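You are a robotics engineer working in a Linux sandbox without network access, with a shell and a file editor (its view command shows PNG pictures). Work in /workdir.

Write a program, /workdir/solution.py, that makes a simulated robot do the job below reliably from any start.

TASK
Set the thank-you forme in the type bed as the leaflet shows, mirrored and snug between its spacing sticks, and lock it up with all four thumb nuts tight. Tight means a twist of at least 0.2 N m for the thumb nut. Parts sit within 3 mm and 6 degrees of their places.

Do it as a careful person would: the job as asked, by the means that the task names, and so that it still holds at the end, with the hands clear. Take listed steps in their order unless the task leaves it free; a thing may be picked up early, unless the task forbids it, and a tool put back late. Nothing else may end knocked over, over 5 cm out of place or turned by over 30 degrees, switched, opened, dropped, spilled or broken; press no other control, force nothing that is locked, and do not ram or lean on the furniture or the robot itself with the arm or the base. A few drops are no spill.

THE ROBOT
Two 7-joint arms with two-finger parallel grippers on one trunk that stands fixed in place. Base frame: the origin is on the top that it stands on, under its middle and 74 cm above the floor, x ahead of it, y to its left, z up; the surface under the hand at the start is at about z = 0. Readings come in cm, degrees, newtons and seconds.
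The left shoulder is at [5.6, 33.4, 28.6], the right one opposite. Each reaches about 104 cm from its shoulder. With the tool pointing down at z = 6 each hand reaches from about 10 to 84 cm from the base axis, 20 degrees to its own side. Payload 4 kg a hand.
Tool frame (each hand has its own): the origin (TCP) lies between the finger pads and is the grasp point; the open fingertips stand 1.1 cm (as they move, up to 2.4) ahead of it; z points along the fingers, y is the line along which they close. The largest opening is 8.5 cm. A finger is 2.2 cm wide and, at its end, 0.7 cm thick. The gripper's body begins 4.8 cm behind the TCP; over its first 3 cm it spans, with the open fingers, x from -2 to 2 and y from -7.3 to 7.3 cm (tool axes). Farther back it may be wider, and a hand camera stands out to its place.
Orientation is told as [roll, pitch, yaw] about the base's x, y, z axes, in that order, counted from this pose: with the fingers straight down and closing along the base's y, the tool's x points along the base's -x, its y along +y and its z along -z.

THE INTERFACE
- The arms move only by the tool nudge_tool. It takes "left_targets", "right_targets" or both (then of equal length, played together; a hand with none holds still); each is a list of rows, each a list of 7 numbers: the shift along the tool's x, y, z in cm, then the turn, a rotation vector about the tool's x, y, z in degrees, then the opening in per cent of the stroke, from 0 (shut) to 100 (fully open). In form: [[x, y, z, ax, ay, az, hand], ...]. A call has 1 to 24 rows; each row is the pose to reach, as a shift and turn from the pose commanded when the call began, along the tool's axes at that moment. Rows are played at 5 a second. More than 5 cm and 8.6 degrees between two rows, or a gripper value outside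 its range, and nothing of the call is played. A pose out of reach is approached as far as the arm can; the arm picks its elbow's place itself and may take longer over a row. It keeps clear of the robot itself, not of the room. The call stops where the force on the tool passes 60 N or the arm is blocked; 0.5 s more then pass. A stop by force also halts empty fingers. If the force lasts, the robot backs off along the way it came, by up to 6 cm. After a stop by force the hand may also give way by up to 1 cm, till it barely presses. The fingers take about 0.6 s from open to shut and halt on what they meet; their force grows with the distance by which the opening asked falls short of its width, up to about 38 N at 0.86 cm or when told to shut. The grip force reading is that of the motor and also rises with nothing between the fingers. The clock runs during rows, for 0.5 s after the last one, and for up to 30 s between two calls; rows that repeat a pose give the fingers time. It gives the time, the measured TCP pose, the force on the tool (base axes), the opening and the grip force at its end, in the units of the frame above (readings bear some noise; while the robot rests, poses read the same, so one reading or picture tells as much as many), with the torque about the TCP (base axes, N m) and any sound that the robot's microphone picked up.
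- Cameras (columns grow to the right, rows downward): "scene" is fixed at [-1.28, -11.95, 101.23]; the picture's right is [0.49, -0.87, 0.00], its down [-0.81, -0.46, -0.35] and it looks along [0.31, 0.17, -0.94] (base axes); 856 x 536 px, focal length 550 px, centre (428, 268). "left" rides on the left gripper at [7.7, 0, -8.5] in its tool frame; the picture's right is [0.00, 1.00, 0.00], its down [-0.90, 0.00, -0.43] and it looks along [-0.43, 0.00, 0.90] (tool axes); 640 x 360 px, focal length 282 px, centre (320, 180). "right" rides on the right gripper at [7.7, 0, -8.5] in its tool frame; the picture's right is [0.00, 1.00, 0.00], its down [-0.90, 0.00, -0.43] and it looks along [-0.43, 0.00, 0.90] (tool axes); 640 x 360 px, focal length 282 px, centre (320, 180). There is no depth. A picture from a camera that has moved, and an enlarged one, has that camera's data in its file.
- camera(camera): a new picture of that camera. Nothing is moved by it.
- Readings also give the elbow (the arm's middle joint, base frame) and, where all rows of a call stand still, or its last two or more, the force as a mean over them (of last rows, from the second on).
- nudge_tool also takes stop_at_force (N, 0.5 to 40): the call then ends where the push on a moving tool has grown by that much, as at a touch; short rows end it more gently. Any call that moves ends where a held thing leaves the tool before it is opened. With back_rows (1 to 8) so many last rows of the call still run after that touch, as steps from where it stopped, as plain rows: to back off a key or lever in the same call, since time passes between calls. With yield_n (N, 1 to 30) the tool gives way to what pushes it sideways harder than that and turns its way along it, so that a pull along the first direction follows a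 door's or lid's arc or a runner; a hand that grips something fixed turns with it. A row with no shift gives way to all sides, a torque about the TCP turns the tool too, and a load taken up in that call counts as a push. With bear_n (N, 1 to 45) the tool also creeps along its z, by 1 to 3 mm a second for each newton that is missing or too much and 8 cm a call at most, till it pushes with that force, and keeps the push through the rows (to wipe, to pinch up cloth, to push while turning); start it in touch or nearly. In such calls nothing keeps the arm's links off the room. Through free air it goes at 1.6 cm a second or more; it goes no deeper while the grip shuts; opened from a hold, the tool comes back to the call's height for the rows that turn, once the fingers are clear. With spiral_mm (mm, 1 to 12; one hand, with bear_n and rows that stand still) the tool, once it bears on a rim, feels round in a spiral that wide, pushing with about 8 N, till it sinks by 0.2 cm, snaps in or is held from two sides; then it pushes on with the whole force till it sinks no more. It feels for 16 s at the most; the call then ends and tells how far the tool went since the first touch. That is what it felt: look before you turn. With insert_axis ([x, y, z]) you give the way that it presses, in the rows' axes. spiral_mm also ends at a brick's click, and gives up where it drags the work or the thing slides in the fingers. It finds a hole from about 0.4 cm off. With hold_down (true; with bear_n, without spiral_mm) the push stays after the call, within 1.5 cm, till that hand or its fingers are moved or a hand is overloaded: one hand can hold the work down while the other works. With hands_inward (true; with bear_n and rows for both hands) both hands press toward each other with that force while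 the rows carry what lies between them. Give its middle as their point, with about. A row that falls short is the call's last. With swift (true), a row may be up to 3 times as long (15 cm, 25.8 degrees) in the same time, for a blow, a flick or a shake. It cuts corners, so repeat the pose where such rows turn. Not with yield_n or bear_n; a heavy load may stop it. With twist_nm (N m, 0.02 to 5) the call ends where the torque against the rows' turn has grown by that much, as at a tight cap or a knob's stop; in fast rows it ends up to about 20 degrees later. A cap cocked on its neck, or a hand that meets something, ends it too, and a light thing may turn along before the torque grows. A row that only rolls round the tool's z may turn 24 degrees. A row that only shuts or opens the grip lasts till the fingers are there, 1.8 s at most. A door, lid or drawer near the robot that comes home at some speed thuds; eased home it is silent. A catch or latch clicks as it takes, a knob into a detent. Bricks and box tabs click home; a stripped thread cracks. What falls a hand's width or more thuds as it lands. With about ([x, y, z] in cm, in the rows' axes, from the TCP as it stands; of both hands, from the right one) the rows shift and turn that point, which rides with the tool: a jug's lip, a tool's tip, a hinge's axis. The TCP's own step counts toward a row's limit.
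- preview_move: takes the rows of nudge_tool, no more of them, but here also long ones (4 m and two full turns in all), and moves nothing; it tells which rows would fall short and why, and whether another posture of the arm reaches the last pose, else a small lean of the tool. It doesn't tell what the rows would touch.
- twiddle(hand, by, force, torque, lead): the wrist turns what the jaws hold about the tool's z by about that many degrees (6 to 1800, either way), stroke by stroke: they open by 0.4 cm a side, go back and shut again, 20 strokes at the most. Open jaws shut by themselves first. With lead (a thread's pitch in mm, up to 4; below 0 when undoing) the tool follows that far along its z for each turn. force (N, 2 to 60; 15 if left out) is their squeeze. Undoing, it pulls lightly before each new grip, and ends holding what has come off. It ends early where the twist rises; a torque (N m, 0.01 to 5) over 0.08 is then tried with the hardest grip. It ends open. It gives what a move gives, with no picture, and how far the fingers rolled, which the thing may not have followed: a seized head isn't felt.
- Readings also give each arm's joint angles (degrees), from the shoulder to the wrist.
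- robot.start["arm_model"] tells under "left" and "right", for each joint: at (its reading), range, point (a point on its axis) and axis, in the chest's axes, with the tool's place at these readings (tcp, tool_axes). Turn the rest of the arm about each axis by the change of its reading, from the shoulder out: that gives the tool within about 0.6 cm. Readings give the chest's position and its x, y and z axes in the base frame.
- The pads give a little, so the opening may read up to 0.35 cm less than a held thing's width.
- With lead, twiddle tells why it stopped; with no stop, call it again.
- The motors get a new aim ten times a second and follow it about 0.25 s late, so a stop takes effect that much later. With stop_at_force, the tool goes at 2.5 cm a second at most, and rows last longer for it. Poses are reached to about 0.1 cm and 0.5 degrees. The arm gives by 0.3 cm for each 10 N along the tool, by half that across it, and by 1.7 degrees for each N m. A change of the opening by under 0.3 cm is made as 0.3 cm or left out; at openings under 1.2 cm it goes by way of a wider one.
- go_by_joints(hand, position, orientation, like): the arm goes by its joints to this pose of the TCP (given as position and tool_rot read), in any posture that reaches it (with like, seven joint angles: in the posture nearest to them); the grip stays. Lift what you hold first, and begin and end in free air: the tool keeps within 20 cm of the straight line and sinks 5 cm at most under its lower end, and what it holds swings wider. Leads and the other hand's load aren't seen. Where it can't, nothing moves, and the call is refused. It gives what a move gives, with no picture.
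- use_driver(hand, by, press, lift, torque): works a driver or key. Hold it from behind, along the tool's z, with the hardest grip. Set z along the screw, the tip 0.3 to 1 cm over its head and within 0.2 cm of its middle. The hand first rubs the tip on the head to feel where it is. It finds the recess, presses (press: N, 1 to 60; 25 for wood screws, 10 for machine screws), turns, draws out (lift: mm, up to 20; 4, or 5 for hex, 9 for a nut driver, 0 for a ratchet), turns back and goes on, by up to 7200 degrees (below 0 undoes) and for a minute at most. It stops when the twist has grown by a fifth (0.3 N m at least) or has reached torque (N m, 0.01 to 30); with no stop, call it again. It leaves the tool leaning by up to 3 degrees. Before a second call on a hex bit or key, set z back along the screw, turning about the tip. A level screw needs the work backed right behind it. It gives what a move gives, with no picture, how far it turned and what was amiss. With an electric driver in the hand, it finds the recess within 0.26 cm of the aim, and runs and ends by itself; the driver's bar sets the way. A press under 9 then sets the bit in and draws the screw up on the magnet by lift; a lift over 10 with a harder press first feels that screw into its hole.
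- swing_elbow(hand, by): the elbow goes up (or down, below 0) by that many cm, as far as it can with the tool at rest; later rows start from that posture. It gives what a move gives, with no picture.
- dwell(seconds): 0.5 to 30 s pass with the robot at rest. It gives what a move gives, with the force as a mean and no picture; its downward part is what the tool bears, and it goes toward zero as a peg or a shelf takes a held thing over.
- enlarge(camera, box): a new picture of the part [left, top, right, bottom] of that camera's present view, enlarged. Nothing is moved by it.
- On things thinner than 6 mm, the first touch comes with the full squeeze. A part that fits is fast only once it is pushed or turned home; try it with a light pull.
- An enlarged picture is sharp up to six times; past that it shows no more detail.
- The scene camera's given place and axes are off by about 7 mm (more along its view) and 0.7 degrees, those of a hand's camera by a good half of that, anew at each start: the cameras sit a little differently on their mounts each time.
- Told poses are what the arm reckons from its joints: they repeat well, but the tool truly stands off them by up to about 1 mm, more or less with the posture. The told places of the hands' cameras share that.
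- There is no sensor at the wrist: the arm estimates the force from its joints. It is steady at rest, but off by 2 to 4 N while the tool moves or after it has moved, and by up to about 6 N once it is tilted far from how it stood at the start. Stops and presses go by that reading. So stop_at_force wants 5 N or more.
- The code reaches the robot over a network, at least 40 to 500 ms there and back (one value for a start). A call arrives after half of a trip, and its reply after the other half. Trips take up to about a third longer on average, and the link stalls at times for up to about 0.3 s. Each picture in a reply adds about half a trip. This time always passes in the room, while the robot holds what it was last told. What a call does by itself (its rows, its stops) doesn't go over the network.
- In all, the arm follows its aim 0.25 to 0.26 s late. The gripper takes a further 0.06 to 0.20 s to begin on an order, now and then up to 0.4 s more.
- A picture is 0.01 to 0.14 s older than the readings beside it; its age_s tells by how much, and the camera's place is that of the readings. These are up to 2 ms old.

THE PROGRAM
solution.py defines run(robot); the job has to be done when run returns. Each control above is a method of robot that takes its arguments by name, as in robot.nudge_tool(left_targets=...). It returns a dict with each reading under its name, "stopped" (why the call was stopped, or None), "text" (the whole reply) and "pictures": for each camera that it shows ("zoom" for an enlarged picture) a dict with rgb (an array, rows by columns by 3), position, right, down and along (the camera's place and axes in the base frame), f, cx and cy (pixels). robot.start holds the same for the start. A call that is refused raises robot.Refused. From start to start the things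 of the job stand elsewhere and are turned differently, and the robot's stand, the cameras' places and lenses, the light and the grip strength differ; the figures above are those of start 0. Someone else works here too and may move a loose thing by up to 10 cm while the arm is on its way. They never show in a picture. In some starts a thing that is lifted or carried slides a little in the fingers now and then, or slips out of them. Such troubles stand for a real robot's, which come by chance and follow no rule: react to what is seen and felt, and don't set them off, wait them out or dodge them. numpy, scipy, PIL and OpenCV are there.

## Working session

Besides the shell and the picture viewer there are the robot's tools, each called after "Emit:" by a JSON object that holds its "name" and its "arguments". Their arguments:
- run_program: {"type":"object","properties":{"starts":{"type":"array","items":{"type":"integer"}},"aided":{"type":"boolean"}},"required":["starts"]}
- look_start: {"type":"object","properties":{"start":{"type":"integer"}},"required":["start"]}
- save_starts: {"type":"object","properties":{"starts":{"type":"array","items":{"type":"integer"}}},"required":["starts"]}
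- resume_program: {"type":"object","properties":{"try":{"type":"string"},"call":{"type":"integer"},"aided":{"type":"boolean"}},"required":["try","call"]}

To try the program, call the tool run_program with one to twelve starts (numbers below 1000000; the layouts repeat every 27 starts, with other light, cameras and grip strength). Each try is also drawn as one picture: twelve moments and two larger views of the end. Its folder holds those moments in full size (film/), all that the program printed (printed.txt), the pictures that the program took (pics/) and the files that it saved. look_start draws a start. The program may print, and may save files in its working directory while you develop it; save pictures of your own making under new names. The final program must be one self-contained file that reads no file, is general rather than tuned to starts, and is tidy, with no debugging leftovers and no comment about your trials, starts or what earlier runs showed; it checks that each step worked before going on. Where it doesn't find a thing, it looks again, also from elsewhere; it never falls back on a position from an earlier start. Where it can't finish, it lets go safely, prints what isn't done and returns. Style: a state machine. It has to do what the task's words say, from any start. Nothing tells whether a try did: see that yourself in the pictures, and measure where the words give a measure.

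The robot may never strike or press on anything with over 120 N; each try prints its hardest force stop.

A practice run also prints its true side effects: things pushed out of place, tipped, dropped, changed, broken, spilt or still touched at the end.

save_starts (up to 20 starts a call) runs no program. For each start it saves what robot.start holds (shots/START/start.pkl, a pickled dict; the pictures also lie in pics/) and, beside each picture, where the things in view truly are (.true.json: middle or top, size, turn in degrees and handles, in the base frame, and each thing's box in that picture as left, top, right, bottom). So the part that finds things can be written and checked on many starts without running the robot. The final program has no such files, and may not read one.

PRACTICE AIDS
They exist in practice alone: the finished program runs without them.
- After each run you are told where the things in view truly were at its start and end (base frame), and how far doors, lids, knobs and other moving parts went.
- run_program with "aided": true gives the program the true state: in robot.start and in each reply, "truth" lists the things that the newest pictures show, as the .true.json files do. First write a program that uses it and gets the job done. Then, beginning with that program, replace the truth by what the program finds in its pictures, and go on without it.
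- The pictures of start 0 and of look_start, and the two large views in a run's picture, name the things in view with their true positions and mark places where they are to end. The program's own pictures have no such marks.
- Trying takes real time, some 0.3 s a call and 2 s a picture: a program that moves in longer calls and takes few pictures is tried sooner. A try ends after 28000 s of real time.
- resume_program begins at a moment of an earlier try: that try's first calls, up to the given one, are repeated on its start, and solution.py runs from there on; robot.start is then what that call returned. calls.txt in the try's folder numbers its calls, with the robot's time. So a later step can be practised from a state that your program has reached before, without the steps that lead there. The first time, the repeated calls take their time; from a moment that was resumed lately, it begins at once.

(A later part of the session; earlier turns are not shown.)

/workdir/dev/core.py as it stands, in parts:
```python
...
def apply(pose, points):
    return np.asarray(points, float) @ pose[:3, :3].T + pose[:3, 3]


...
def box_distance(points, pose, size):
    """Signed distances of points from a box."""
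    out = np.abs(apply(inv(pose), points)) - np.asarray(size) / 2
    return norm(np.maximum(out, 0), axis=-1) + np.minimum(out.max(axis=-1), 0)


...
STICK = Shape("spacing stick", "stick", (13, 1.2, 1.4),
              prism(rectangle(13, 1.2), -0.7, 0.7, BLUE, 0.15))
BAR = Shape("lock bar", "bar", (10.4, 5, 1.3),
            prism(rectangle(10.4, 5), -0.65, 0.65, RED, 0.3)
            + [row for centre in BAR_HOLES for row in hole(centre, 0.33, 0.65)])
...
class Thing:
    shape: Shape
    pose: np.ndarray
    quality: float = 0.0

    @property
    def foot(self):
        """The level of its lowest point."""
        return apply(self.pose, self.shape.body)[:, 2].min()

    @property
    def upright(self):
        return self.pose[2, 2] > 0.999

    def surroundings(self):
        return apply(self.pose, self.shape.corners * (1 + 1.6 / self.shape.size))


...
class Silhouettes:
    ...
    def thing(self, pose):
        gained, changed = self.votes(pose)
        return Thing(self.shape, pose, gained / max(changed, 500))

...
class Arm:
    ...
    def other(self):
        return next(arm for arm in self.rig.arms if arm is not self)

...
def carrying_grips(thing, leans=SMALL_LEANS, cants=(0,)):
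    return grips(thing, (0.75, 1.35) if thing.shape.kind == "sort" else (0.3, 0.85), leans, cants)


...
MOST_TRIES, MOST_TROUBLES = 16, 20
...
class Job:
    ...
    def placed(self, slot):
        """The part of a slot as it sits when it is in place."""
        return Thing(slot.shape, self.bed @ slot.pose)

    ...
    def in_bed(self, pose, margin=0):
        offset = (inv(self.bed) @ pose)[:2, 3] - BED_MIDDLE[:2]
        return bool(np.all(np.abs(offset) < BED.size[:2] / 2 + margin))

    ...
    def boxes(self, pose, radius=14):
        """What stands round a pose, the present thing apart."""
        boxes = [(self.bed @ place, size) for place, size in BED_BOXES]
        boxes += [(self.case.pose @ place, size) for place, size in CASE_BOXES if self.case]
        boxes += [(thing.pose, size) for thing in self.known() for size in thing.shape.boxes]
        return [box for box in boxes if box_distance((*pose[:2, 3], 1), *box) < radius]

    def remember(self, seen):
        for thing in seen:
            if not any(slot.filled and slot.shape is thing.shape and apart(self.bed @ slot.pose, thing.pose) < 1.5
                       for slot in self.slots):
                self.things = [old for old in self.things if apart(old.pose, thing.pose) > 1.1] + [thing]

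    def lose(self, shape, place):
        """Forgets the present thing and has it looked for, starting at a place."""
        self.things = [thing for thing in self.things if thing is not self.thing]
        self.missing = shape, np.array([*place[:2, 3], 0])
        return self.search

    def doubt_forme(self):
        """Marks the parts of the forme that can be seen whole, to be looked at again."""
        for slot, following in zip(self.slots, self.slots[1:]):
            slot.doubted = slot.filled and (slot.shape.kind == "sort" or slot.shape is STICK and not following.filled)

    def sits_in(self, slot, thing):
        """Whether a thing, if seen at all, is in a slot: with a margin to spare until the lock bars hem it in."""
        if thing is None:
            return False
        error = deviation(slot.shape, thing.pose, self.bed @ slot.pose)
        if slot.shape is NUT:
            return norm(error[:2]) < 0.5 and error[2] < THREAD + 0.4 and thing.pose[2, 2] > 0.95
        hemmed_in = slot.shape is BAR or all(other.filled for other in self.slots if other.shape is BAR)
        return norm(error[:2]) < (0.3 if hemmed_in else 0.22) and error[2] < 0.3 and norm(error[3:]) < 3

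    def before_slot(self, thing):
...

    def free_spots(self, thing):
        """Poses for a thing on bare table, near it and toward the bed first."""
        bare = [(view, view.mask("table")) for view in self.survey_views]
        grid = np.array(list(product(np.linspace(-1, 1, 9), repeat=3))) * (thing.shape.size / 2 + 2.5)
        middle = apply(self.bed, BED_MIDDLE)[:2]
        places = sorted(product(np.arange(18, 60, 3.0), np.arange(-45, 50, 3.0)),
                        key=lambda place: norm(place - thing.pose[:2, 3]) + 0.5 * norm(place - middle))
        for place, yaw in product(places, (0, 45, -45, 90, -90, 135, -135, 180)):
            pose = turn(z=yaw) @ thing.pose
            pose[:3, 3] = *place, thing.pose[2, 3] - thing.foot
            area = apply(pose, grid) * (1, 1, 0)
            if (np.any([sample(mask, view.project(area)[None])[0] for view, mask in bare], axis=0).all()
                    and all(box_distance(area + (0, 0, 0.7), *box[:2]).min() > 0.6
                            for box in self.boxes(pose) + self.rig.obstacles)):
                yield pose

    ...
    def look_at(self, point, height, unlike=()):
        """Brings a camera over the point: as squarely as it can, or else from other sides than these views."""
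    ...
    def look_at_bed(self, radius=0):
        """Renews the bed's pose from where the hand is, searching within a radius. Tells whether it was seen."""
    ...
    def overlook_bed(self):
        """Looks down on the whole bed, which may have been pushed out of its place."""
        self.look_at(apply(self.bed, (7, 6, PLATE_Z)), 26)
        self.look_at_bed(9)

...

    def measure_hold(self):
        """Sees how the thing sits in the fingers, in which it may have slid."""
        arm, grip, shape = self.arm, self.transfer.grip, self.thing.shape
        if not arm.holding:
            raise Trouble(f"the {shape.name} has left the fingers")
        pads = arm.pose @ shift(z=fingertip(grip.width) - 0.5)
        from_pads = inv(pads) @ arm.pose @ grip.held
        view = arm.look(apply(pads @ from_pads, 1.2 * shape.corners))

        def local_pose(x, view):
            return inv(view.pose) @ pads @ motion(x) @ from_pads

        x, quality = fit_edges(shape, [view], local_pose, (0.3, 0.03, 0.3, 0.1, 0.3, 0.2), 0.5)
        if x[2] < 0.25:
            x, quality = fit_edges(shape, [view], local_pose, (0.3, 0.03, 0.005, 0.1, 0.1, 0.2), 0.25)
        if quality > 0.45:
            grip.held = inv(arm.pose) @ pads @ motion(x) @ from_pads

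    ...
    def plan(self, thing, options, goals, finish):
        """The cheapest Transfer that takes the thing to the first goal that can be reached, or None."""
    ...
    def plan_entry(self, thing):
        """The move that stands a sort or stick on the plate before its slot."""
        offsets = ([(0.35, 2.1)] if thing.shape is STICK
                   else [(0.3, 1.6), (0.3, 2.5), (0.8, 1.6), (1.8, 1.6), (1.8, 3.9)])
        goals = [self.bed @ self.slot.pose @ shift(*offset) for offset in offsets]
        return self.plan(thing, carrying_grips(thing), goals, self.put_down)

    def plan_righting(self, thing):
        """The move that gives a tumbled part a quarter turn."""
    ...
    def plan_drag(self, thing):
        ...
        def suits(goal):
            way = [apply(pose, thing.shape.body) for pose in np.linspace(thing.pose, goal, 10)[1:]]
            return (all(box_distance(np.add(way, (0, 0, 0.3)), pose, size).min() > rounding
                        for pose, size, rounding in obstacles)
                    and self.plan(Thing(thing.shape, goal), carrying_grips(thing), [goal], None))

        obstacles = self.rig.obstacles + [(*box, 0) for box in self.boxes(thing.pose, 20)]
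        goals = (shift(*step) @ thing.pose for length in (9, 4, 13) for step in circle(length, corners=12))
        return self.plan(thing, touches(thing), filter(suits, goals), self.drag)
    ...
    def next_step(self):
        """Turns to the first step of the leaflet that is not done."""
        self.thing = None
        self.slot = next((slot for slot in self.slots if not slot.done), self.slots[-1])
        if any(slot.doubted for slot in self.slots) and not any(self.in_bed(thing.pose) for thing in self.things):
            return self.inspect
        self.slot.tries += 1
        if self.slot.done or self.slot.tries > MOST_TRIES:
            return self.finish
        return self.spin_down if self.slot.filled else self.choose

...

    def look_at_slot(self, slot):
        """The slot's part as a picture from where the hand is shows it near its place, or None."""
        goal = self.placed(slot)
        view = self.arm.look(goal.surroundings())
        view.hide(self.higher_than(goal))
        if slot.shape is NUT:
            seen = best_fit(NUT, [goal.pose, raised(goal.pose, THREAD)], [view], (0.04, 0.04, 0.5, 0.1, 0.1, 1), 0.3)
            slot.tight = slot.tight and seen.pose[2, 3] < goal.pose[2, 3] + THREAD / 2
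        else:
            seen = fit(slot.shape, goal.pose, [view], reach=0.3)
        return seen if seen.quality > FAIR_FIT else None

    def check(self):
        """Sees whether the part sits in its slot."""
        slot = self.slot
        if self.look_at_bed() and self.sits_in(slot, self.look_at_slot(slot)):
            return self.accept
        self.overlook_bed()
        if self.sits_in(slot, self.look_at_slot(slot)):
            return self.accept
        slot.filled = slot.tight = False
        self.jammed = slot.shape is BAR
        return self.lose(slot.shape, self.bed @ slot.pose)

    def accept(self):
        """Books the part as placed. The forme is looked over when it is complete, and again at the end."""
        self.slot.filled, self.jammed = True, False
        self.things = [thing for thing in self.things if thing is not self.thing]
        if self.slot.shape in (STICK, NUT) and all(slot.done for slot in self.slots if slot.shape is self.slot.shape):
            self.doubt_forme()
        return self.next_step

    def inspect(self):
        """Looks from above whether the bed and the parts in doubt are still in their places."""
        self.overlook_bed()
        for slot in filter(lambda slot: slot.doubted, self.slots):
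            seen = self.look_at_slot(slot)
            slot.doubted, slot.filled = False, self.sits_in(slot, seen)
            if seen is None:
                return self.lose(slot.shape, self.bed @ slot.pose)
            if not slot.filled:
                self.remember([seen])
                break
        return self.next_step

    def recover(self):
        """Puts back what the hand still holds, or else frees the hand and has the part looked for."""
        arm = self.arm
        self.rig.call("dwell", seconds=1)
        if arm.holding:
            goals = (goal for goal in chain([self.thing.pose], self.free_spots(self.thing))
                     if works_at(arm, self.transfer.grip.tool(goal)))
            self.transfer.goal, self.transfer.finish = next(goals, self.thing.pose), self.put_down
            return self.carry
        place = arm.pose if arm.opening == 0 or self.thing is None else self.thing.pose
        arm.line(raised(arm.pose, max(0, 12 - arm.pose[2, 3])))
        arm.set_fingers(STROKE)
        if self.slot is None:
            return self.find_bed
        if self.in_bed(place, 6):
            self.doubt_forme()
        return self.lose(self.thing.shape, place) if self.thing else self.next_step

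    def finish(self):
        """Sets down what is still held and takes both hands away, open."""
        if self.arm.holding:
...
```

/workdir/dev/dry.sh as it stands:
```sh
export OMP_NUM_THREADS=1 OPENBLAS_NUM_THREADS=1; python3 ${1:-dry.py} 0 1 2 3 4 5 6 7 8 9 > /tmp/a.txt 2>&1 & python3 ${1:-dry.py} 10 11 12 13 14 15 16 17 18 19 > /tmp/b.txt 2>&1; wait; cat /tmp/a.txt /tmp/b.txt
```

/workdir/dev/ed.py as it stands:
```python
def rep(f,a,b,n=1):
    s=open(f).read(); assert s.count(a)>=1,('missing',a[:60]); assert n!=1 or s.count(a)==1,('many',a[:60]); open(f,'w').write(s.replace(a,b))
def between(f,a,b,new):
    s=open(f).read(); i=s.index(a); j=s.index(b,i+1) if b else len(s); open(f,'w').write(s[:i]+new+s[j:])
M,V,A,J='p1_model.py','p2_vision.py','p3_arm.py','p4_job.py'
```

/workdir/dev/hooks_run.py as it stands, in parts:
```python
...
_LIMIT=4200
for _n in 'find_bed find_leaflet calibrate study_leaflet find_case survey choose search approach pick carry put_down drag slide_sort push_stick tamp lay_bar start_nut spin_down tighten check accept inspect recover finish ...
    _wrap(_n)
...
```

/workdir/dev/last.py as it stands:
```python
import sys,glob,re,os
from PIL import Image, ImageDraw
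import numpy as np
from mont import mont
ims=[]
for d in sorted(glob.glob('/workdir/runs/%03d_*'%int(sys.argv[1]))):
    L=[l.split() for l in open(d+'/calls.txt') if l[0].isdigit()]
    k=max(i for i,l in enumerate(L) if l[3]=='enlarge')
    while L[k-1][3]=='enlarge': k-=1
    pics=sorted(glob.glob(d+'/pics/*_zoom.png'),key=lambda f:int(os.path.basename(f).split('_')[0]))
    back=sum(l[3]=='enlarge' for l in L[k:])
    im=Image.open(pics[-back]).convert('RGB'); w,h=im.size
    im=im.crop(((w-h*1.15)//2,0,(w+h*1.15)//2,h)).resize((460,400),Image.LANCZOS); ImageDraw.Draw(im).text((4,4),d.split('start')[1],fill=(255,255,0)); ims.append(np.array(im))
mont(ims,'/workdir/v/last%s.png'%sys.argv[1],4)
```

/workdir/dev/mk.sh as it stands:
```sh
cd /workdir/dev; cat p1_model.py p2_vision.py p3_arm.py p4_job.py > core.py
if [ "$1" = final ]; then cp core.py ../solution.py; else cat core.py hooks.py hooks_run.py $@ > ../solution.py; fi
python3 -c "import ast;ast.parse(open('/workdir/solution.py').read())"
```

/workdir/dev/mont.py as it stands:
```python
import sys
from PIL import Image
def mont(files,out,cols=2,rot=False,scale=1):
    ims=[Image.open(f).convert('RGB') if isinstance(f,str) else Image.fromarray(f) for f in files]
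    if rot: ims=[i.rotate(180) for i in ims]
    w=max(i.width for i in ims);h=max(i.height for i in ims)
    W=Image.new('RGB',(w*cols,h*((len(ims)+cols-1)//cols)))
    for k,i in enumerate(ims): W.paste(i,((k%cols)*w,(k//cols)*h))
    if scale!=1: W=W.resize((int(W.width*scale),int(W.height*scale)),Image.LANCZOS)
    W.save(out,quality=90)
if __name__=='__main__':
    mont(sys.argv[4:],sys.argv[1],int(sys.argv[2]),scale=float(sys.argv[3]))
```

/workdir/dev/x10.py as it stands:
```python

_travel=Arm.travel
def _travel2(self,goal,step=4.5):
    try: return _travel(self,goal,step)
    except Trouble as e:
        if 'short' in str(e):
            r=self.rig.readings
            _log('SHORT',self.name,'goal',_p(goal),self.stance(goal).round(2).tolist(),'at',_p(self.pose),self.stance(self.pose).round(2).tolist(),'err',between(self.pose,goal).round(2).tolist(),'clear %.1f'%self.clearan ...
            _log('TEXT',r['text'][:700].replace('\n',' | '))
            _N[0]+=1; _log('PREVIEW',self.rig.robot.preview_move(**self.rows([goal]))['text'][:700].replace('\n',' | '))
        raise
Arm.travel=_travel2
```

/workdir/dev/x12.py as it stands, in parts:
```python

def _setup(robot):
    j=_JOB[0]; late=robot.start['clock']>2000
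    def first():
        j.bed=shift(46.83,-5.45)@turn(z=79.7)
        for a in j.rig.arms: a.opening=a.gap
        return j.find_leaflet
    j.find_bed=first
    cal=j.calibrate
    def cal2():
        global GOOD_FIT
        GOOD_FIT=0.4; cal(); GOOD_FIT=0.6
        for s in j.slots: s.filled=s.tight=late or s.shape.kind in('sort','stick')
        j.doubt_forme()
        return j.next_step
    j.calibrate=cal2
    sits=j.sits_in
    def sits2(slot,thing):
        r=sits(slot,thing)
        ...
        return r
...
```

```bash
cd /workdir/dev; sed -i 's/a.opening=a.gap/a.opening=min(a.gap,STROKE)/; s/j.bed=shift(46.83,-5.45)@turn(z=79.7)/j.bed=shift(46.83,-5.45)@turn(z=79.7) if late else shift(46.7,-3.6)@turn(z=90)/' x12.py; sh mk.sh x10.py x12.py
```

```text
(no output)
```

Emit:
{"name": "resume_program", "arguments": {"try": "045_start239", "call": 431, "aided": true}}

```text
start 239: the program ran to its end; ended at 1032 s after 154 calls; force stops 0; side effects: none; picture: runs/048_start239/film.png
truly, at the start (base frame, cm): spacing stick middle [21.7, -16.2, 0.7], turned -62.0 degrees; letter t type middle [33.6, 30.6, 1.7], turned -89.0 degrees; letter h type middle [40.5, 42.7, 1.7], turned 91.0 degrees; letter a type middle [26.7, 24.5, 1.7], turned -86.0 degrees; letter n type middle [26.6, 36.5, 1.7], turned -89.0 degrees; letter k type middle [40.7, 24.7, 1.7], turned 89.0 degrees; spacing stick middle [28.2, -14.5, 0.7], turned -83.0 degrees; heart ornament middle [33.5, 42.6, 1.7], turned -93.0 degrees; letter y type middle [40.6, 36.7, 1.7], turned -89.0 degrees; letter o type middle [26.6, 30.5, 1.7], turned -87.0 degrees; letter u type middle [33.7, 24.6, 1.7], turned 91.0 degrees; heart ornament middle [26.5, 42.5, 1.7],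 turned 95.0 degrees; spacing stick middle [36.4, -22.6, 0.7], turned -90.0 degrees; lock bar middle [45.3, -20.5, 0.7], turned 69.0 degrees; lock bar middle [25.5, -39.0, 0.7], turned -159.0 degrees; thumb nut middle [22.8, -31.1, 0.8], turned -66.0 degrees
truly, at the end (base frame, cm): spacing stick middle [36.7, 2.9, 1.7], turned -89.0 degrees; letter t type middle [43.7, -2.4, 2.2], turned -90.0 degrees; letter h type middle [43.7, 0.1, 2.2], turned -90.0 degrees; letter a type middle [43.7, 2.9, 2.2], turned -90.0 degrees; letter n type middle [43.7, 5.5, 2.2], turned -90.0 degrees; letter k type middle [43.7, 8.1, 2.2], turned -90.0 degrees; spacing stick middle [46.0, 2.9, 1.7], turned -90.0 degrees; heart ornament middle [39.1, -2.5, 2.2], turned -90.0 degrees; letter y type middle [39.1, 0.0, 2.2], turned -90.0 degrees; letter o type middle [39.1, 2.7, 2.2], turned -90.0 degrees; letter u type middle [39.1, 5.5, 2.2], turned -90.0 degrees; heart ornament middle [39.1, 8.2, 2.2], turned -90.0 degrees; spacing stick middle [41.4, 2.9, 1.7], turned -90.0 degrees; lock bar middle [45.3, -20.5, 0.7], turned 69.0 degrees; lock bar middle [25.5, -39.0, 0.7], turned -159.0 degrees; thumb nut middle [22.8, -31.1, 0.8], turned -66.0 degrees
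```

Emit:
{"name": "resume_program", "arguments": {"try": "045_start239", "call": 789, "aided": true}}

```text
start 239: the simulator could not run this start; take another
```

```bash
cd /workdir/runs; for d in 048_* 049_*; do echo == $d; grep "STATE\|SITS\|PRINT\|SHORT\| plan\| seen" $d/log.txt | cut -c1-150 | tail -42; done
```

```text
== 048_start239
 seen U (39.07 5.57 2.19 y90.4 t0.0) q0.70 ~u type d(-0.03 0.07 -0.01) y0 tilt0
STATE pick U in line 2 #100 real 107
STATE slide_sort U in line 2 #102 real 111
STATE check U in line 2 #105 real 119
SITS U in line 2 True [0.03, 0.02, 0.01, 0.0, -0.0, 0.0]
STATE accept U in line 2 #107 real 120
STATE inspect side lock bar #107 real 120
SITS heart in line 2 False [0.24, 0.09, -0.0, 0.01, -0.0, 0.29]
STATE choose heart in line 2 #110 real 122
SITS heart in line 2 False [0.24, 0.09, -0.0, 0.01, -0.0, 0.29]
 plan heart left slide_sort cost 0 w3.4 open 3.8 (39.07 8.64 4.87 y-89.6 t0.0) -> (39.16 8.20 2.17 y90.1 t0.0) lean  t0.0)
STATE approach heart in line 2 #110 real 122
 seen heart (39.08 8.44 2.17 y90.3 t0.0) q0.71 ~heart o d(-0.02 0.04 -0.03) y0 tilt0
STATE pick heart in line 2 #114 real 125
STATE slide_sort heart in line 2 #116 real 128
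STATE check heart in line 2 #119 real 140
SITS heart in line 2 True [0.04, 0.07, 0.01, -0.0, -0.0, 0.25]
STATE accept heart in line 2 #121 real 141
STATE inspect side lock bar #121 real 141
SITS spacing stick 3 True [0.04, 0.14, -0.0, -0.0, 0.0, 0.72]
STATE choose spacing stick 3 #124 real 143
SITS spacing stick 3 True [0.04, 0.14, -0.0, -0.0, 0.0, 0.72]
STATE push_stick spacing stick 3 #124 real 143
 seen spacing stick (36.80 3.01 1.70 y90.7 t90.0) q0.98 ~spacing d(0.10 0.11 0.00) y-0 tilt0
STATE search spacing stick 3 #127 real 145
STATE choose spacing stick 3 #138 real 166
SITS spacing stick 3 True [0.07, 0.16, 0.04, 0.0, 0.0, 0.53]
STATE accept spacing stick 3 #138 real 166
STATE inspect side lock bar #138 real 166
SITS T in line 1 True [0.01, 0.02, 0.0, 0.0, -0.0, -0.05]
SITS H in line 1 True [0.03, 0.01, 0.01, 0.0, -0.0, -0.02]
SITS A in line 1 True [0.04, 0.01, 0.01, 0.0, 0.0, -0.19]
SITS N in line 1 True [0.06, 0.01, 0.01, 0.0, 0.0, -0.12]
SITS K in line 1 True [0.15, 0.05, 0.0, 0.0, -0.0, 0.07]
SITS heart in line 2 True [0.02, 0.06, -0.0, 0.01, -0.0, -0.04]
SITS Y in line 2 True [0.02, 0.07, -0.0, 0.0, -0.0, 0.02]
SITS O in line 2 True [0.02, 0.08, 0.0, 0.01, 0.0, -0.09]
SITS U in line 2 True [0.03, 0.07, 0.0, 0.0, -0.0, 0.33]
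SITS heart in line 2 True [0.04, 0.08, -0.0, 0.01, -0.0, 0.31]
SITS spacing stick 3 True [0.05, 0.14, -0.0, -0.0, 0.0, 0.72]
STATE finish side lock bar #151 real 177
PRINT Not done: side lock bar, foot lock bar, thumb nut 1, thumb nut 2, thumb nut 3, thumb nut 4.
== 049_start239
STATE find_leaflet  #0 real 3273
STATE calibrate  #8 real 3283
STATE inspect thumb nut 4 #40 real 3315
SITS T in line 1 True [0.1, 0.06, 0.0, -0.0, 0.0, 0.48]
SITS H in line 1 True [0.11, 0.07, 0.01, 0.0, -0.0, 0.51]
SITS A in line 1 True [0.12, 0.1, 0.01, 0.0, -0.0, 0.52]
SITS N in line 1 True [0.16, 0.14, 0.01, -0.0, 0.0, 0.67]
STATE choose N in line 1 #47 real 3320
SITS N in line 1 True [0.16, 0.14, 0.01, -0.0, 0.0, 0.67]
STATE search N in line 1 #47 real 3345
STATE inspect N in line 1 #114 real 3444
SITS K in line 1 True [0.16, 0.14, 0.01, 0.0, -0.0, 0.58]
STATE choose N in line 1 #117 real 3447
SITS N in line 1 False [30.01, 17.8, -0.74, -117.24, -14.19, -126.8]
 plan K right put_down cost 27 w2.6 open 4.0 (45.92 6.64 4.74 y-10.0 t0.0) -> (27.00 6.00 1.15 y80.0 t0.0) lean  t0.0)
STATE approach N in line 1 #117 real 3451
 seen K (45.85 6.67 2.17 y80.0 t0.0) q0.69 ~k type d(-0.15 -0.03 -0.03) y-0 tilt0
STATE pick N in line 1 #121 real 3456
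PRINT pick: the fingers met something on their way down
STATE recover N in line 1 #122 real 3458
STATE search N in line 1 #125 real 3463
STATE choose N in line 1 #160 real 3512
SITS N in line 1 True [0.12, 0.16, -0.01, 0.0, -0.0, 0.36]
STATE accept N in line 1 #160 real 3512
STATE inspect K in line 1 #160 real 3512
SITS T in line 1 True [0.09, 0.06, 0.0, 0.0, -0.0, 0.53]
SITS H in line 1 True [0.09, 0.08, 0.0, 0.0, -0.0, 0.53]
SITS A in line 1 True [0.09, 0.1, 0.0, -0.0, -0.0, 0.45]
SITS heart in line 2 True [0.01, 0.06, -0.0, 0.0, 0.0, 0.38]
SITS Y in line 2 True [0.02, 0.1, -0.0, 0.0, -0.0, 0.56]
SITS O in line 2 True [0.01, 0.12, 0.0, 0.0, 0.0, 0.18]
SITS U in line 2 True [0.01, 0.16, 0.0, 0.0, -0.0, 0.51]
SITS heart in line 2 True [0.02, 0.2, 0.0, 0.0, 0.0, 0.39]
STATE choose K in line 1 #170 real 3520
SITS K in line 1 False [22.8, 9.89, -0.55, 14.88, 2.79, -170.98]
 plan K left drag cost 0 w0.0 open 1.4 (40.24 31.44 5.32 y-45.0 t0.0) -> (49.82 30.67 1.60 y-92.3 t10.1) lean  t0.0)
STATE approach K in line 1 #170 real 8718
```

```bash
cd /workdir/dev; cat > e47.py <<'EOF'
from ed import *
rep(J,'''    def doubt_forme(self):
        """Marks the parts of the forme that can be seen whole, to be looked at again."""
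        for slot, following in zip(self.slots, self.slots[1:]):
            slot.doubted = slot.filled and (slot.shape.kind == "sort" or slot.shape is STICK and not following.filled)
''','''    @property
    def hemmed_in(self):
        """Whether both lock bars are in, so that the sorts and sticks cannot leave their places."""
        return all(slot.filled for slot in self.slots if slot.shape is BAR)

    def doubt_forme(self):
        """Marks the parts of the open forme that can be seen whole, to be looked at again."""
        for slot, following in zip(self.slots, self.slots[1:]):
            shown = slot.shape.kind == "sort" or slot.shape is STICK and not following.filled
            slot.doubted = slot.filled and shown and not self.hemmed_in
''')
rep(J,'''        hemmed_in = slot.shape is BAR or all(other.filled for other in self.slots if other.shape is BAR)
        return norm(error[:2]) < (0.3 if hemmed_in else 0.22) and error[2] < 0.3 and norm(error[3:]) < 3
''','''        tolerance = 0.3 if slot.shape is BAR or self.hemmed_in else 0.22
        return norm(error[:2]) < tolerance and error[2] < 0.3 and norm(error[3:]) < 3
''')
rep(J,'''    def free_spots(self, thing):
''','''    def has_room(self, thing, poses):
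        """Whether the thing would stand clear of everything else in each of these poses."""
        points = np.add([apply(pose, thing.shape.body) for pose in poses], (0, 0, 0.3))
        obstacles = self.rig.obstacles + [(*box, 0) for box in self.boxes(poses[0], 20)]
        return all(box_distance(points, pose, size).min() > rounding for pose, size, rounding in obstacles)

    def free_spots(self, thing):
''')
rep(J,'''        return self.plan(thing, carrying_grips(thing), goals, self.put_down)

    def plan_righting''','''        goals = [goal for goal in goals if self.has_room(thing, [goal])]
        return self.plan(thing, carrying_grips(thing), goals, self.put_down) if goals else None

    def plan_righting''')
rep(J,'''            way = [apply(pose, thing.shape.body) for pose in np.linspace(thing.pose, goal, 10)[1:]]
            return (all(box_distance(np.add(way, (0, 0, 0.3)), pose, size).min() > rounding
                        for pose, size, rounding in obstacles)
                    and self.plan(Thing(thing.shape, goal), carrying_grips(thing), [goal], None))

        obstacles = self.rig.obstacles + [(*box, 0) for box in self.boxes(thing.pose, 20)]
''','''            return (self.has_room(thing, np.linspace(thing.pose, goal, 10)[1:])
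                    and self.plan(Thing(thing.shape, goal), carrying_grips(thing), [goal], None))

''')
rep(J,'''        self.slot.tries += 1
        if self.slot.done or self.slot.tries > MOST_TRIES:
            return self.finish
''','''        if self.slot.done:
            return self.review
        self.slot.tries += 1
        if self.slot.tries > MOST_TRIES:
            return self.finish
''')
# move look_at_slot to the looking section, with a second look
s=open(J).read()
i=s.index('    def look_at_slot(self'); k=s.index('    def check(self)')
block=s[i:k]; s=s[:i]+s[k:]
block+='''    def look_twice(self, slot):
        """The slot's part as it is seen from where the hand is, or else from right above it, or None."""
        seen = self.look_at_slot(slot)
        if self.sits_in(slot, seen):
            return seen
        self.look_at(self.placed(slot).pose[:3, 3], 20)
        self.look_at_bed()
        return self.look_at_slot(slot)

'''
s=s.replace('    def measure_hold(self):',block+'    def measure_hold(self):')
open(J,'w').write(s)
between(J,'    def accept(self):','    def recover(self):','''    def accept(self):
        """Books the part as placed. The forme is looked over when its last stick is in."""
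        self.slot.filled, self.jammed = True, False
        self.things = [thing for thing in self.things if thing is not self.thing]
        if self.slot.shape is STICK and all(slot.done for slot in self.slots if slot.shape is STICK):
            self.doubt_forme()
        return self.next_step

    def inspect(self):
        """Looks from above whether the bed and the parts in doubt are still in their places."""
        self.overlook_bed()
        for slot in filter(lambda slot: slot.doubted, self.slots):
            seen = self.look_twice(slot)
            slot.doubted, slot.filled = False, self.sits_in(slot, seen)
            if seen is None:
                return self.lose(slot.shape, self.bed @ slot.pose)
            if not slot.filled:
                self.remember([seen])
                break
        return self.next_step

    def review(self):
        """Sees whether each sort of the locked forme is still in its place."""
        self.overlook_bed()
        sorts = [slot for slot in self.slots if slot.shape.kind == "sort"]
        for slot in [slot for slot in sorts if not self.sits_in(slot, self.look_twice(slot))]:
            slot.filled = False
        return self.finish

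''')
rep(J,'''        if self.in_bed(place, 6):
            self.doubt_forme()
        return self.lose(self.thing.shape, place) if self.thing else self.next_step
''','''        if self.in_bed(place, 6):
            self.doubt_forme()
        if self.thing:
            return self.lose(self.thing.shape, place)
        return self.inspect if self.hemmed_in else self.next_step
''')
EOF
python3 e47.py; awk 'length>118{print FILENAME": "FNR}' p?_*.py; sed -i 's/inspect recover finish/inspect review recover finish/' hooks_run.py; sed -n 1,60p dry.py
```

```text
from core import *
import core,pickle,sys,time
LAY=pickle.load(open('lay.pkl','rb')); SH={x.name:x for x in [*SORTS.values(),STICK,BAR,NUT]}
class Fake:
    class Refused(Exception): pass
    def __init__(s,k):
        s.start=pickle.load(open('/workdir/shots/%d/start.pkl'%k,'rb')); s.start.pop('pictures'); s.r=dict(s.start); s.rows=0; s.minc=99; s.minup=9
    def nudge_tool(s,**a):
        h='left' if 'left_targets' in a else 'right'; arm=s.job.rig.arms[h=='right']; P=arm.pose; last=P; roll=arm.roll
        for row in a[h+'_targets']:
            p=P@motion(row); w=between(last,p); last=p; s.rows+=1
            if norm(w[:3])>5 or norm(w[3:])>8.6: raise s.Refused('row too long %s'%w.round(1))
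            st=arm.stance(p); roll+=wrap(st[5]-roll); c=arm.clearance(p); s.at=s.rows if c<s.minc else s.at; s.minc=min(s.minc,c); s.upat=s.rows if links(st)[0][0]/42<s.minup else s.upat; s.minup=min(s.minup,links(st)[0][0]/42)
            if abs(roll)>175: print('   ROLL',roll)
        r=s.r=dict(s.r); r[h+'_position']=p[:3,3]; r[h+'_tool_rot']=Rotation.from_matrix((p@inv(DOWN))[:3,:3]).as_euler('xyz',degrees=True)
        r[h+'_joint angles']=[0]*6+[-arm.side*roll]; r[h+'_elbow']=arm.shoulder+apply(turn(z=st[0]),links(st)[0]); r['stopped']=None
        r[h+'_finger_gap']=row[6]*.085 or (s.job.transfer.grip.width if s.hold else 0)
        return r
    def swing_elbow(s,**a): return s.r
    def dwell(s,**a): return s.r
    def twiddle(s,**a): return dict(s.r,stopped='torque asked')
class FV:
    def __init__(s,pose=None): s.pose=pose
    def mask(s,k): return np.ones((9,9),np.uint8)
    def project(s,p): return np.full((len(p),2),4.)
def make(k):
    f=Fake(k); j=f.job=Job(f); bed,case,T=LAY[k]; f.hold=True
    if bed is None: bed=shift(*case[:2,3])@turn(z=45)@shift(-36,-5)
    j.bed=bed; j.case=Thing(CASE,case); j.leaflet=(find_leaflet([View(pickle.load(open('/workdir/shots/%d/start.pkl'%k,'rb'))['pictures']['scene'])],bed)[0]@shift(-20*(k==12)),1); j.rig.learn_room(j.bed,*j.leaflet)
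    j.things=[Thing(SH[n],p.copy()) for n,p in T if abs(p[1,3])<70 and not(n=='thumb nut' and p[1,3]>40)]; j.survey_views=[FV()]
    for a in j.rig.arms: a.look=lambda p=None,a=a:FV(a.pose@CAMERA)
    j.look_at_bed=lambda r=0:True; j.see_again=lambda v,t:Thing(t.shape,t.pose); j.measure_hold=lambda:None; j.look_at_slot=lambda s:j.placed(s)
    return f,j
def drive(f,j,until=lambda:False):
    st=j.next_step; ev=[]
    while st and not until():
        if st==j.search and j.thing and j.transfer and j.transfer.finish==j.drag:
            ev.append('DRAG%s'%j.transfer.goal[:2,3].round()); j.things.append(Thing(j.thing.shape,j.transfer.goal)); j.transfer=None; st=j.next_step
        if st==j.search:
            if j.thing: ev.append('NOPLAN %s %s'%(j.slot.label,j.thing.pose[:3,3].round()))
            j.slot.filled=j.slot.tight=True; st=j.next_step
        if st==j.approach:
            t=j.transfer; lean=np.degrees(np.arccos(min(1,-t.grip.taking(j.thing.pose)[2,2]))); l2=np.degrees(np.arccos(min(1,-t.grip.tool(t.goal)[2,2])))
            if not j.in_bed(t.goal) or lean>1 or t.opening-t.grip.width<1.3 and t.finish!=j.slide_sort: ev.append('%s:%s%d%s%s'%(j.thing.shape.name[-3:],t.arm.name[0],round(lean),'' if j.in_bed(t.goal) else '>%d'%round(l2),'' if t.opening-t.grip.width>1.3 else '(%.1f)'%(t.opening-t.grip.width)))
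        try: st=st()
        except Trouble as e: ev.append('TROUBLE %s %s %s'%(st.__name__,j.slot.label,e)); break
    return ev
if __name__=='__main__':
  for k in map(int,sys.argv[1:]):
    t0=time.time(); f,j=make(k); ev=[]; n=[]
    for a in j.rig.arms: a.park()
    def fe(sh,views,*a): n.append(len(views)); raise StopIteration
    for arm in j.rig.arms[::-1]:
        core.fit_edges=fe; A=j.rig.arms
        class L(list):
            def __getitem__(s,i): return [arm] if isinstance(i,slice) else list.__getitem__(s,i)
        j.rig.arms=L(A)
        try: j.calibrate()
        except StopIteration: pass
        j.rig.arms=A; core.fit_edges=fit_edges
```

```bash
cd /workdir/dev; sh mk.sh x10.py x12.py; (timeout 570 sh dry.sh 2>&1 | cut -c1-170 | tail -30)
```

```text
0 [6, 6] rows 8444 minc 1.9@2509 up 0.22@39 t18 park [16.0, -60.0] N:r5 art:r15
1 [6, 6] rows 8194 minc 0.8@2318 up 0.24@27 t23 park [35.0, -33.0] survey [-7. -1.] no camera ca ick:r0(0.6) bar:r13>10 nut:r25>25 nut:r20>20
2 [6, 6] rows 8459 minc 0.7@2509 up 0.17@2 t22 park [35.0, -33.0] bar:r21>20 nut:r20>20
3 [6, 6] rows 8405 minc 0.7@2068 up 0.21@256 t24 park [35.0, -28.0] ick:r5 bar:l25>25 nut:l30>30 nut:l10>10 nut:l15>15
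4 [6, 6] rows 8686 minc 0.6@1072 up 0.18@10 t20 park [16.0, -60.0] N:r10 art:l5 art:l25 bar:r20>20 nut:r35>35
5 [6, 6] rows 8388 minc 0.4@491 up 0.22@327 t21 park [35.0, -33.0] bar:l10>10 nut:r5>5
6 [6, 6] rows 8350 minc 1.6@2431 up 0.23@310 t21 park [33.0, -43.0] bar:r0>0 nut:r10>10
7 [6, 6] rows 8302 minc 1.6@1297 up 0.11@2 t23 park [35.0, -33.0] ick:r5 H:l15 ick:r10 Y:l5 art:l5 ick:r10 nut:r5>5
8 [6, 6] rows 8704 minc 0.6@2733 up 0.16@8 t22 park [16.0, -60.0] art:r5 bar:l30>30 DRAG[  9. -15.] bar:l15>15 nut:l5>5
9 [6, 6] rows 7978 minc 1.8@125 up 0.16@4 t16 park [33.0, -43.0] H:l15 art:l5 Y:l5 ick:l5
10 [6, 6] rows 6890 minc 0.6@2164 up 0.25@324 t15 park [33.0, -43.0] H:l5 art:l5 art:l5 ick:r20 nut:l20>20
11 [6, 6] rows 6807 minc 0.6@2343 up 0.20@333 t19 park [33.0, -43.0] bar:l13>10 nut:l15>15
12 [6, 6] rows 8370 minc -1.3@6903 up 0.15@211 t22 park [31.0, -18.0] survey [-6.  8.] no camera ca ick:r5 bar:r10>10 nut:l15>15 nut:r10>10 nut:r15>15
13 [6, 6] rows 8383 minc 0.7@2109 up 0.21@39 t19 park [16.0, -60.0] art:r5 art:r10 ick:r30 nut:r25>25
14 [6, 6] rows 6731 minc 0.9@3899 up 0.18@284 t16 park [35.0, -33.0] ick:l30
15 [6, 6] rows 6917 minc 0.7@1177 up 0.16@156 t22 park [33.0, -23.0] survey [-9. 10.] no camera ca ick:r15 bar:l15>15 nut:r15>15
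16 [6, 6] rows 8192 minc 0.7@5321 up 0.15@3 t19 park [16.0, -60.0] N:l5
17 [6, 6] rows 8618 minc 1.0@5665 up 0.22@14 t21 park [16.0, -60.0] N:r10 ick:r15 nut:l5>5 nut:r35>35
18 [6, 6] rows 8342 minc 1.6@5407 up 0.19@34 t20 park [16.0, -60.0] T:r5 nut:l10>10
19 [6, 6] rows 7006 minc 0.7@5575 up 0.23@16 t17 park [16.0, -60.0] T:r5 N:r5 K:r5 art:r15
```

Emit:
{"name": "resume_program", "arguments": {"try": "045_start239", "call": 431, "aided": true}}

```text
start 239: the program ran to its end; ended at 920 s after 74 calls; force stops 0; side effects: none; picture: runs/050_start239/film.png
truly, at the start (base frame, cm): spacing stick middle [21.7, -16.2, 0.7], turned -62.0 degrees; letter t type middle [33.6, 30.6, 1.7], turned -89.0 degrees; letter h type middle [40.5, 42.7, 1.7], turned 91.0 degrees; letter a type middle [26.7, 24.5, 1.7], turned -86.0 degrees; letter n type middle [26.6, 36.5, 1.7], turned -89.0 degrees; letter k type middle [40.7, 24.7, 1.7], turned 89.0 degrees; spacing stick middle [28.2, -14.5, 0.7], turned -83.0 degrees; heart ornament middle [33.5, 42.6, 1.7], turned -93.0 degrees; letter y type middle [40.6, 36.7, 1.7], turned -89.0 degrees; letter o type middle [26.6, 30.5, 1.7], turned -87.0 degrees; letter u type middle [33.7, 24.6, 1.7], turned 91.0 degrees; heart ornament middle [26.5, 42.5, 1.7], turned 95.0 degrees; spacing stick middle [36.4, -22.6, 0.7], turned -90.0 degrees; lock bar middle [45.3, -20.5, 0.7], turned 69.0 degrees; lock bar middle [25.5, -39.0, 0.7], turned -159.0 degrees; thumb nut middle [22.8, -31.1, 0.8], turned -66.0 degrees
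truly, at the end (base frame, cm): spacing stick middle [36.8, 2.9, 1.7], turned -90.0 degrees; letter t type middle [43.8, -2.4, 2.2], turned -90.0 degrees; letter h type middle [43.7, 0.1, 2.2], turned -90.0 degrees; letter a type middle [43.7, 2.9, 2.2], turned -90.0 degrees; letter n type middle [43.7, 5.5, 2.2], turned -90.0 degrees; letter k type middle [43.7, 8.0, 2.2], turned -90.0 degrees; spacing stick middle [46.1, 2.9, 1.7], turned -90.0 degrees; heart ornament middle [39.1, -2.5, 2.2], turned -90.0 degrees; letter y type middle [39.1, 0.0, 2.2], turned -90.0 degrees; letter o type middle [39.1, 2.7, 2.2], turned -90.0 degrees; letter u type middle [39.1, 5.5, 2.2], turned -90.0 degrees; heart ornament middle [39.1, 8.2, 2.2], turned -90.0 degrees; spacing stick middle [41.4, 2.9, 1.7], turned -90.0 degrees; lock bar middle [45.3, -20.5, 0.7], turned 69.0 degrees; lock bar middle [25.5, -39.0, 0.7], turned -159.0 degrees; thumb nut middle [22.8, -31.1, 0.8], turned -66.0 degrees
```

```bash
cd /workdir/runs; for d in 050_*; do echo == $d; grep "STATE\|PRINT\|SHORT" $d/log.txt | awk '{printf "%s:%s ", $2,$3}'; echo; grep "SITS\|PRINT" $d/log.txt | cut -c1-150 | tail -14; done
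```

```text
== 050_start239
find_leaflet:#0 calibrate:#7 inspect:side choose:K approach:K pick:K slide_sort:K check:K accept:K inspect:side finish:side Not:done: 
SITS K in line 1 True [0.05, 0.02, 0.01, 0.0, -0.0, -0.09]
SITS heart in line 2 True [0.02, 0.03, 0.0, 0.01, -0.0, 0.09]
SITS heart in line 2 True [0.02, 0.03, 0.0, 0.01, -0.0, 0.09]
SITS Y in line 2 True [0.02, 0.04, -0.0, 0.0, 0.0, 0.13]
SITS Y in line 2 True [0.02, 0.04, -0.0, 0.0, 0.0, 0.13]
SITS O in line 2 True [0.03, 0.05, 0.0, 0.0, 0.0, 0.09]
SITS O in line 2 True [0.03, 0.05, 0.0, 0.0, 0.0, 0.09]
SITS U in line 2 True [0.02, 0.06, 0.0, 0.0, -0.0, 0.29]
SITS U in line 2 True [0.02, 0.06, 0.0, 0.0, -0.0, 0.29]
SITS heart in line 2 True [0.04, 0.06, 0.0, 0.01, -0.0, 0.29]
SITS heart in line 2 True [0.04, 0.06, 0.0, 0.01, -0.0, 0.29]
SITS spacing stick 3 True [0.05, 0.02, -0.0, -0.0, 0.0, 0.17]
SITS spacing stick 3 True [0.05, 0.02, -0.0, -0.0, 0.0, 0.17]
PRINT Not done: side lock bar, foot lock bar, thumb nut 1, thumb nut 2, thumb nut 3, thumb nut 4.
```

```bash
cd /workdir/dev; python3 - <<'EOF'
s=open('last.py').read()
s=s.replace("""    k=max(i for i,l in enumerate(L) if l[3]=='enlarge')
    while L[k-1][3]=='enlarge': k-=1
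""","""    lt=max(i for i,l in enumerate(L) if l[3]=='twiddle')
    k=next(i for i in range(lt,len(L)) if all(l[3]=='enlarge' for l in L[i:i+4]))
""")
open('last.py','w').write(s)
EOF
python3 last.py 45; sh mk.sh final; grep -n "truth\|_log\b\|open(\|imwrite\|pickle" ../solution.py; wc -l ../solution.py; cp ../solution.py final_v3.py
```

```text
1970 ../solution.py
```

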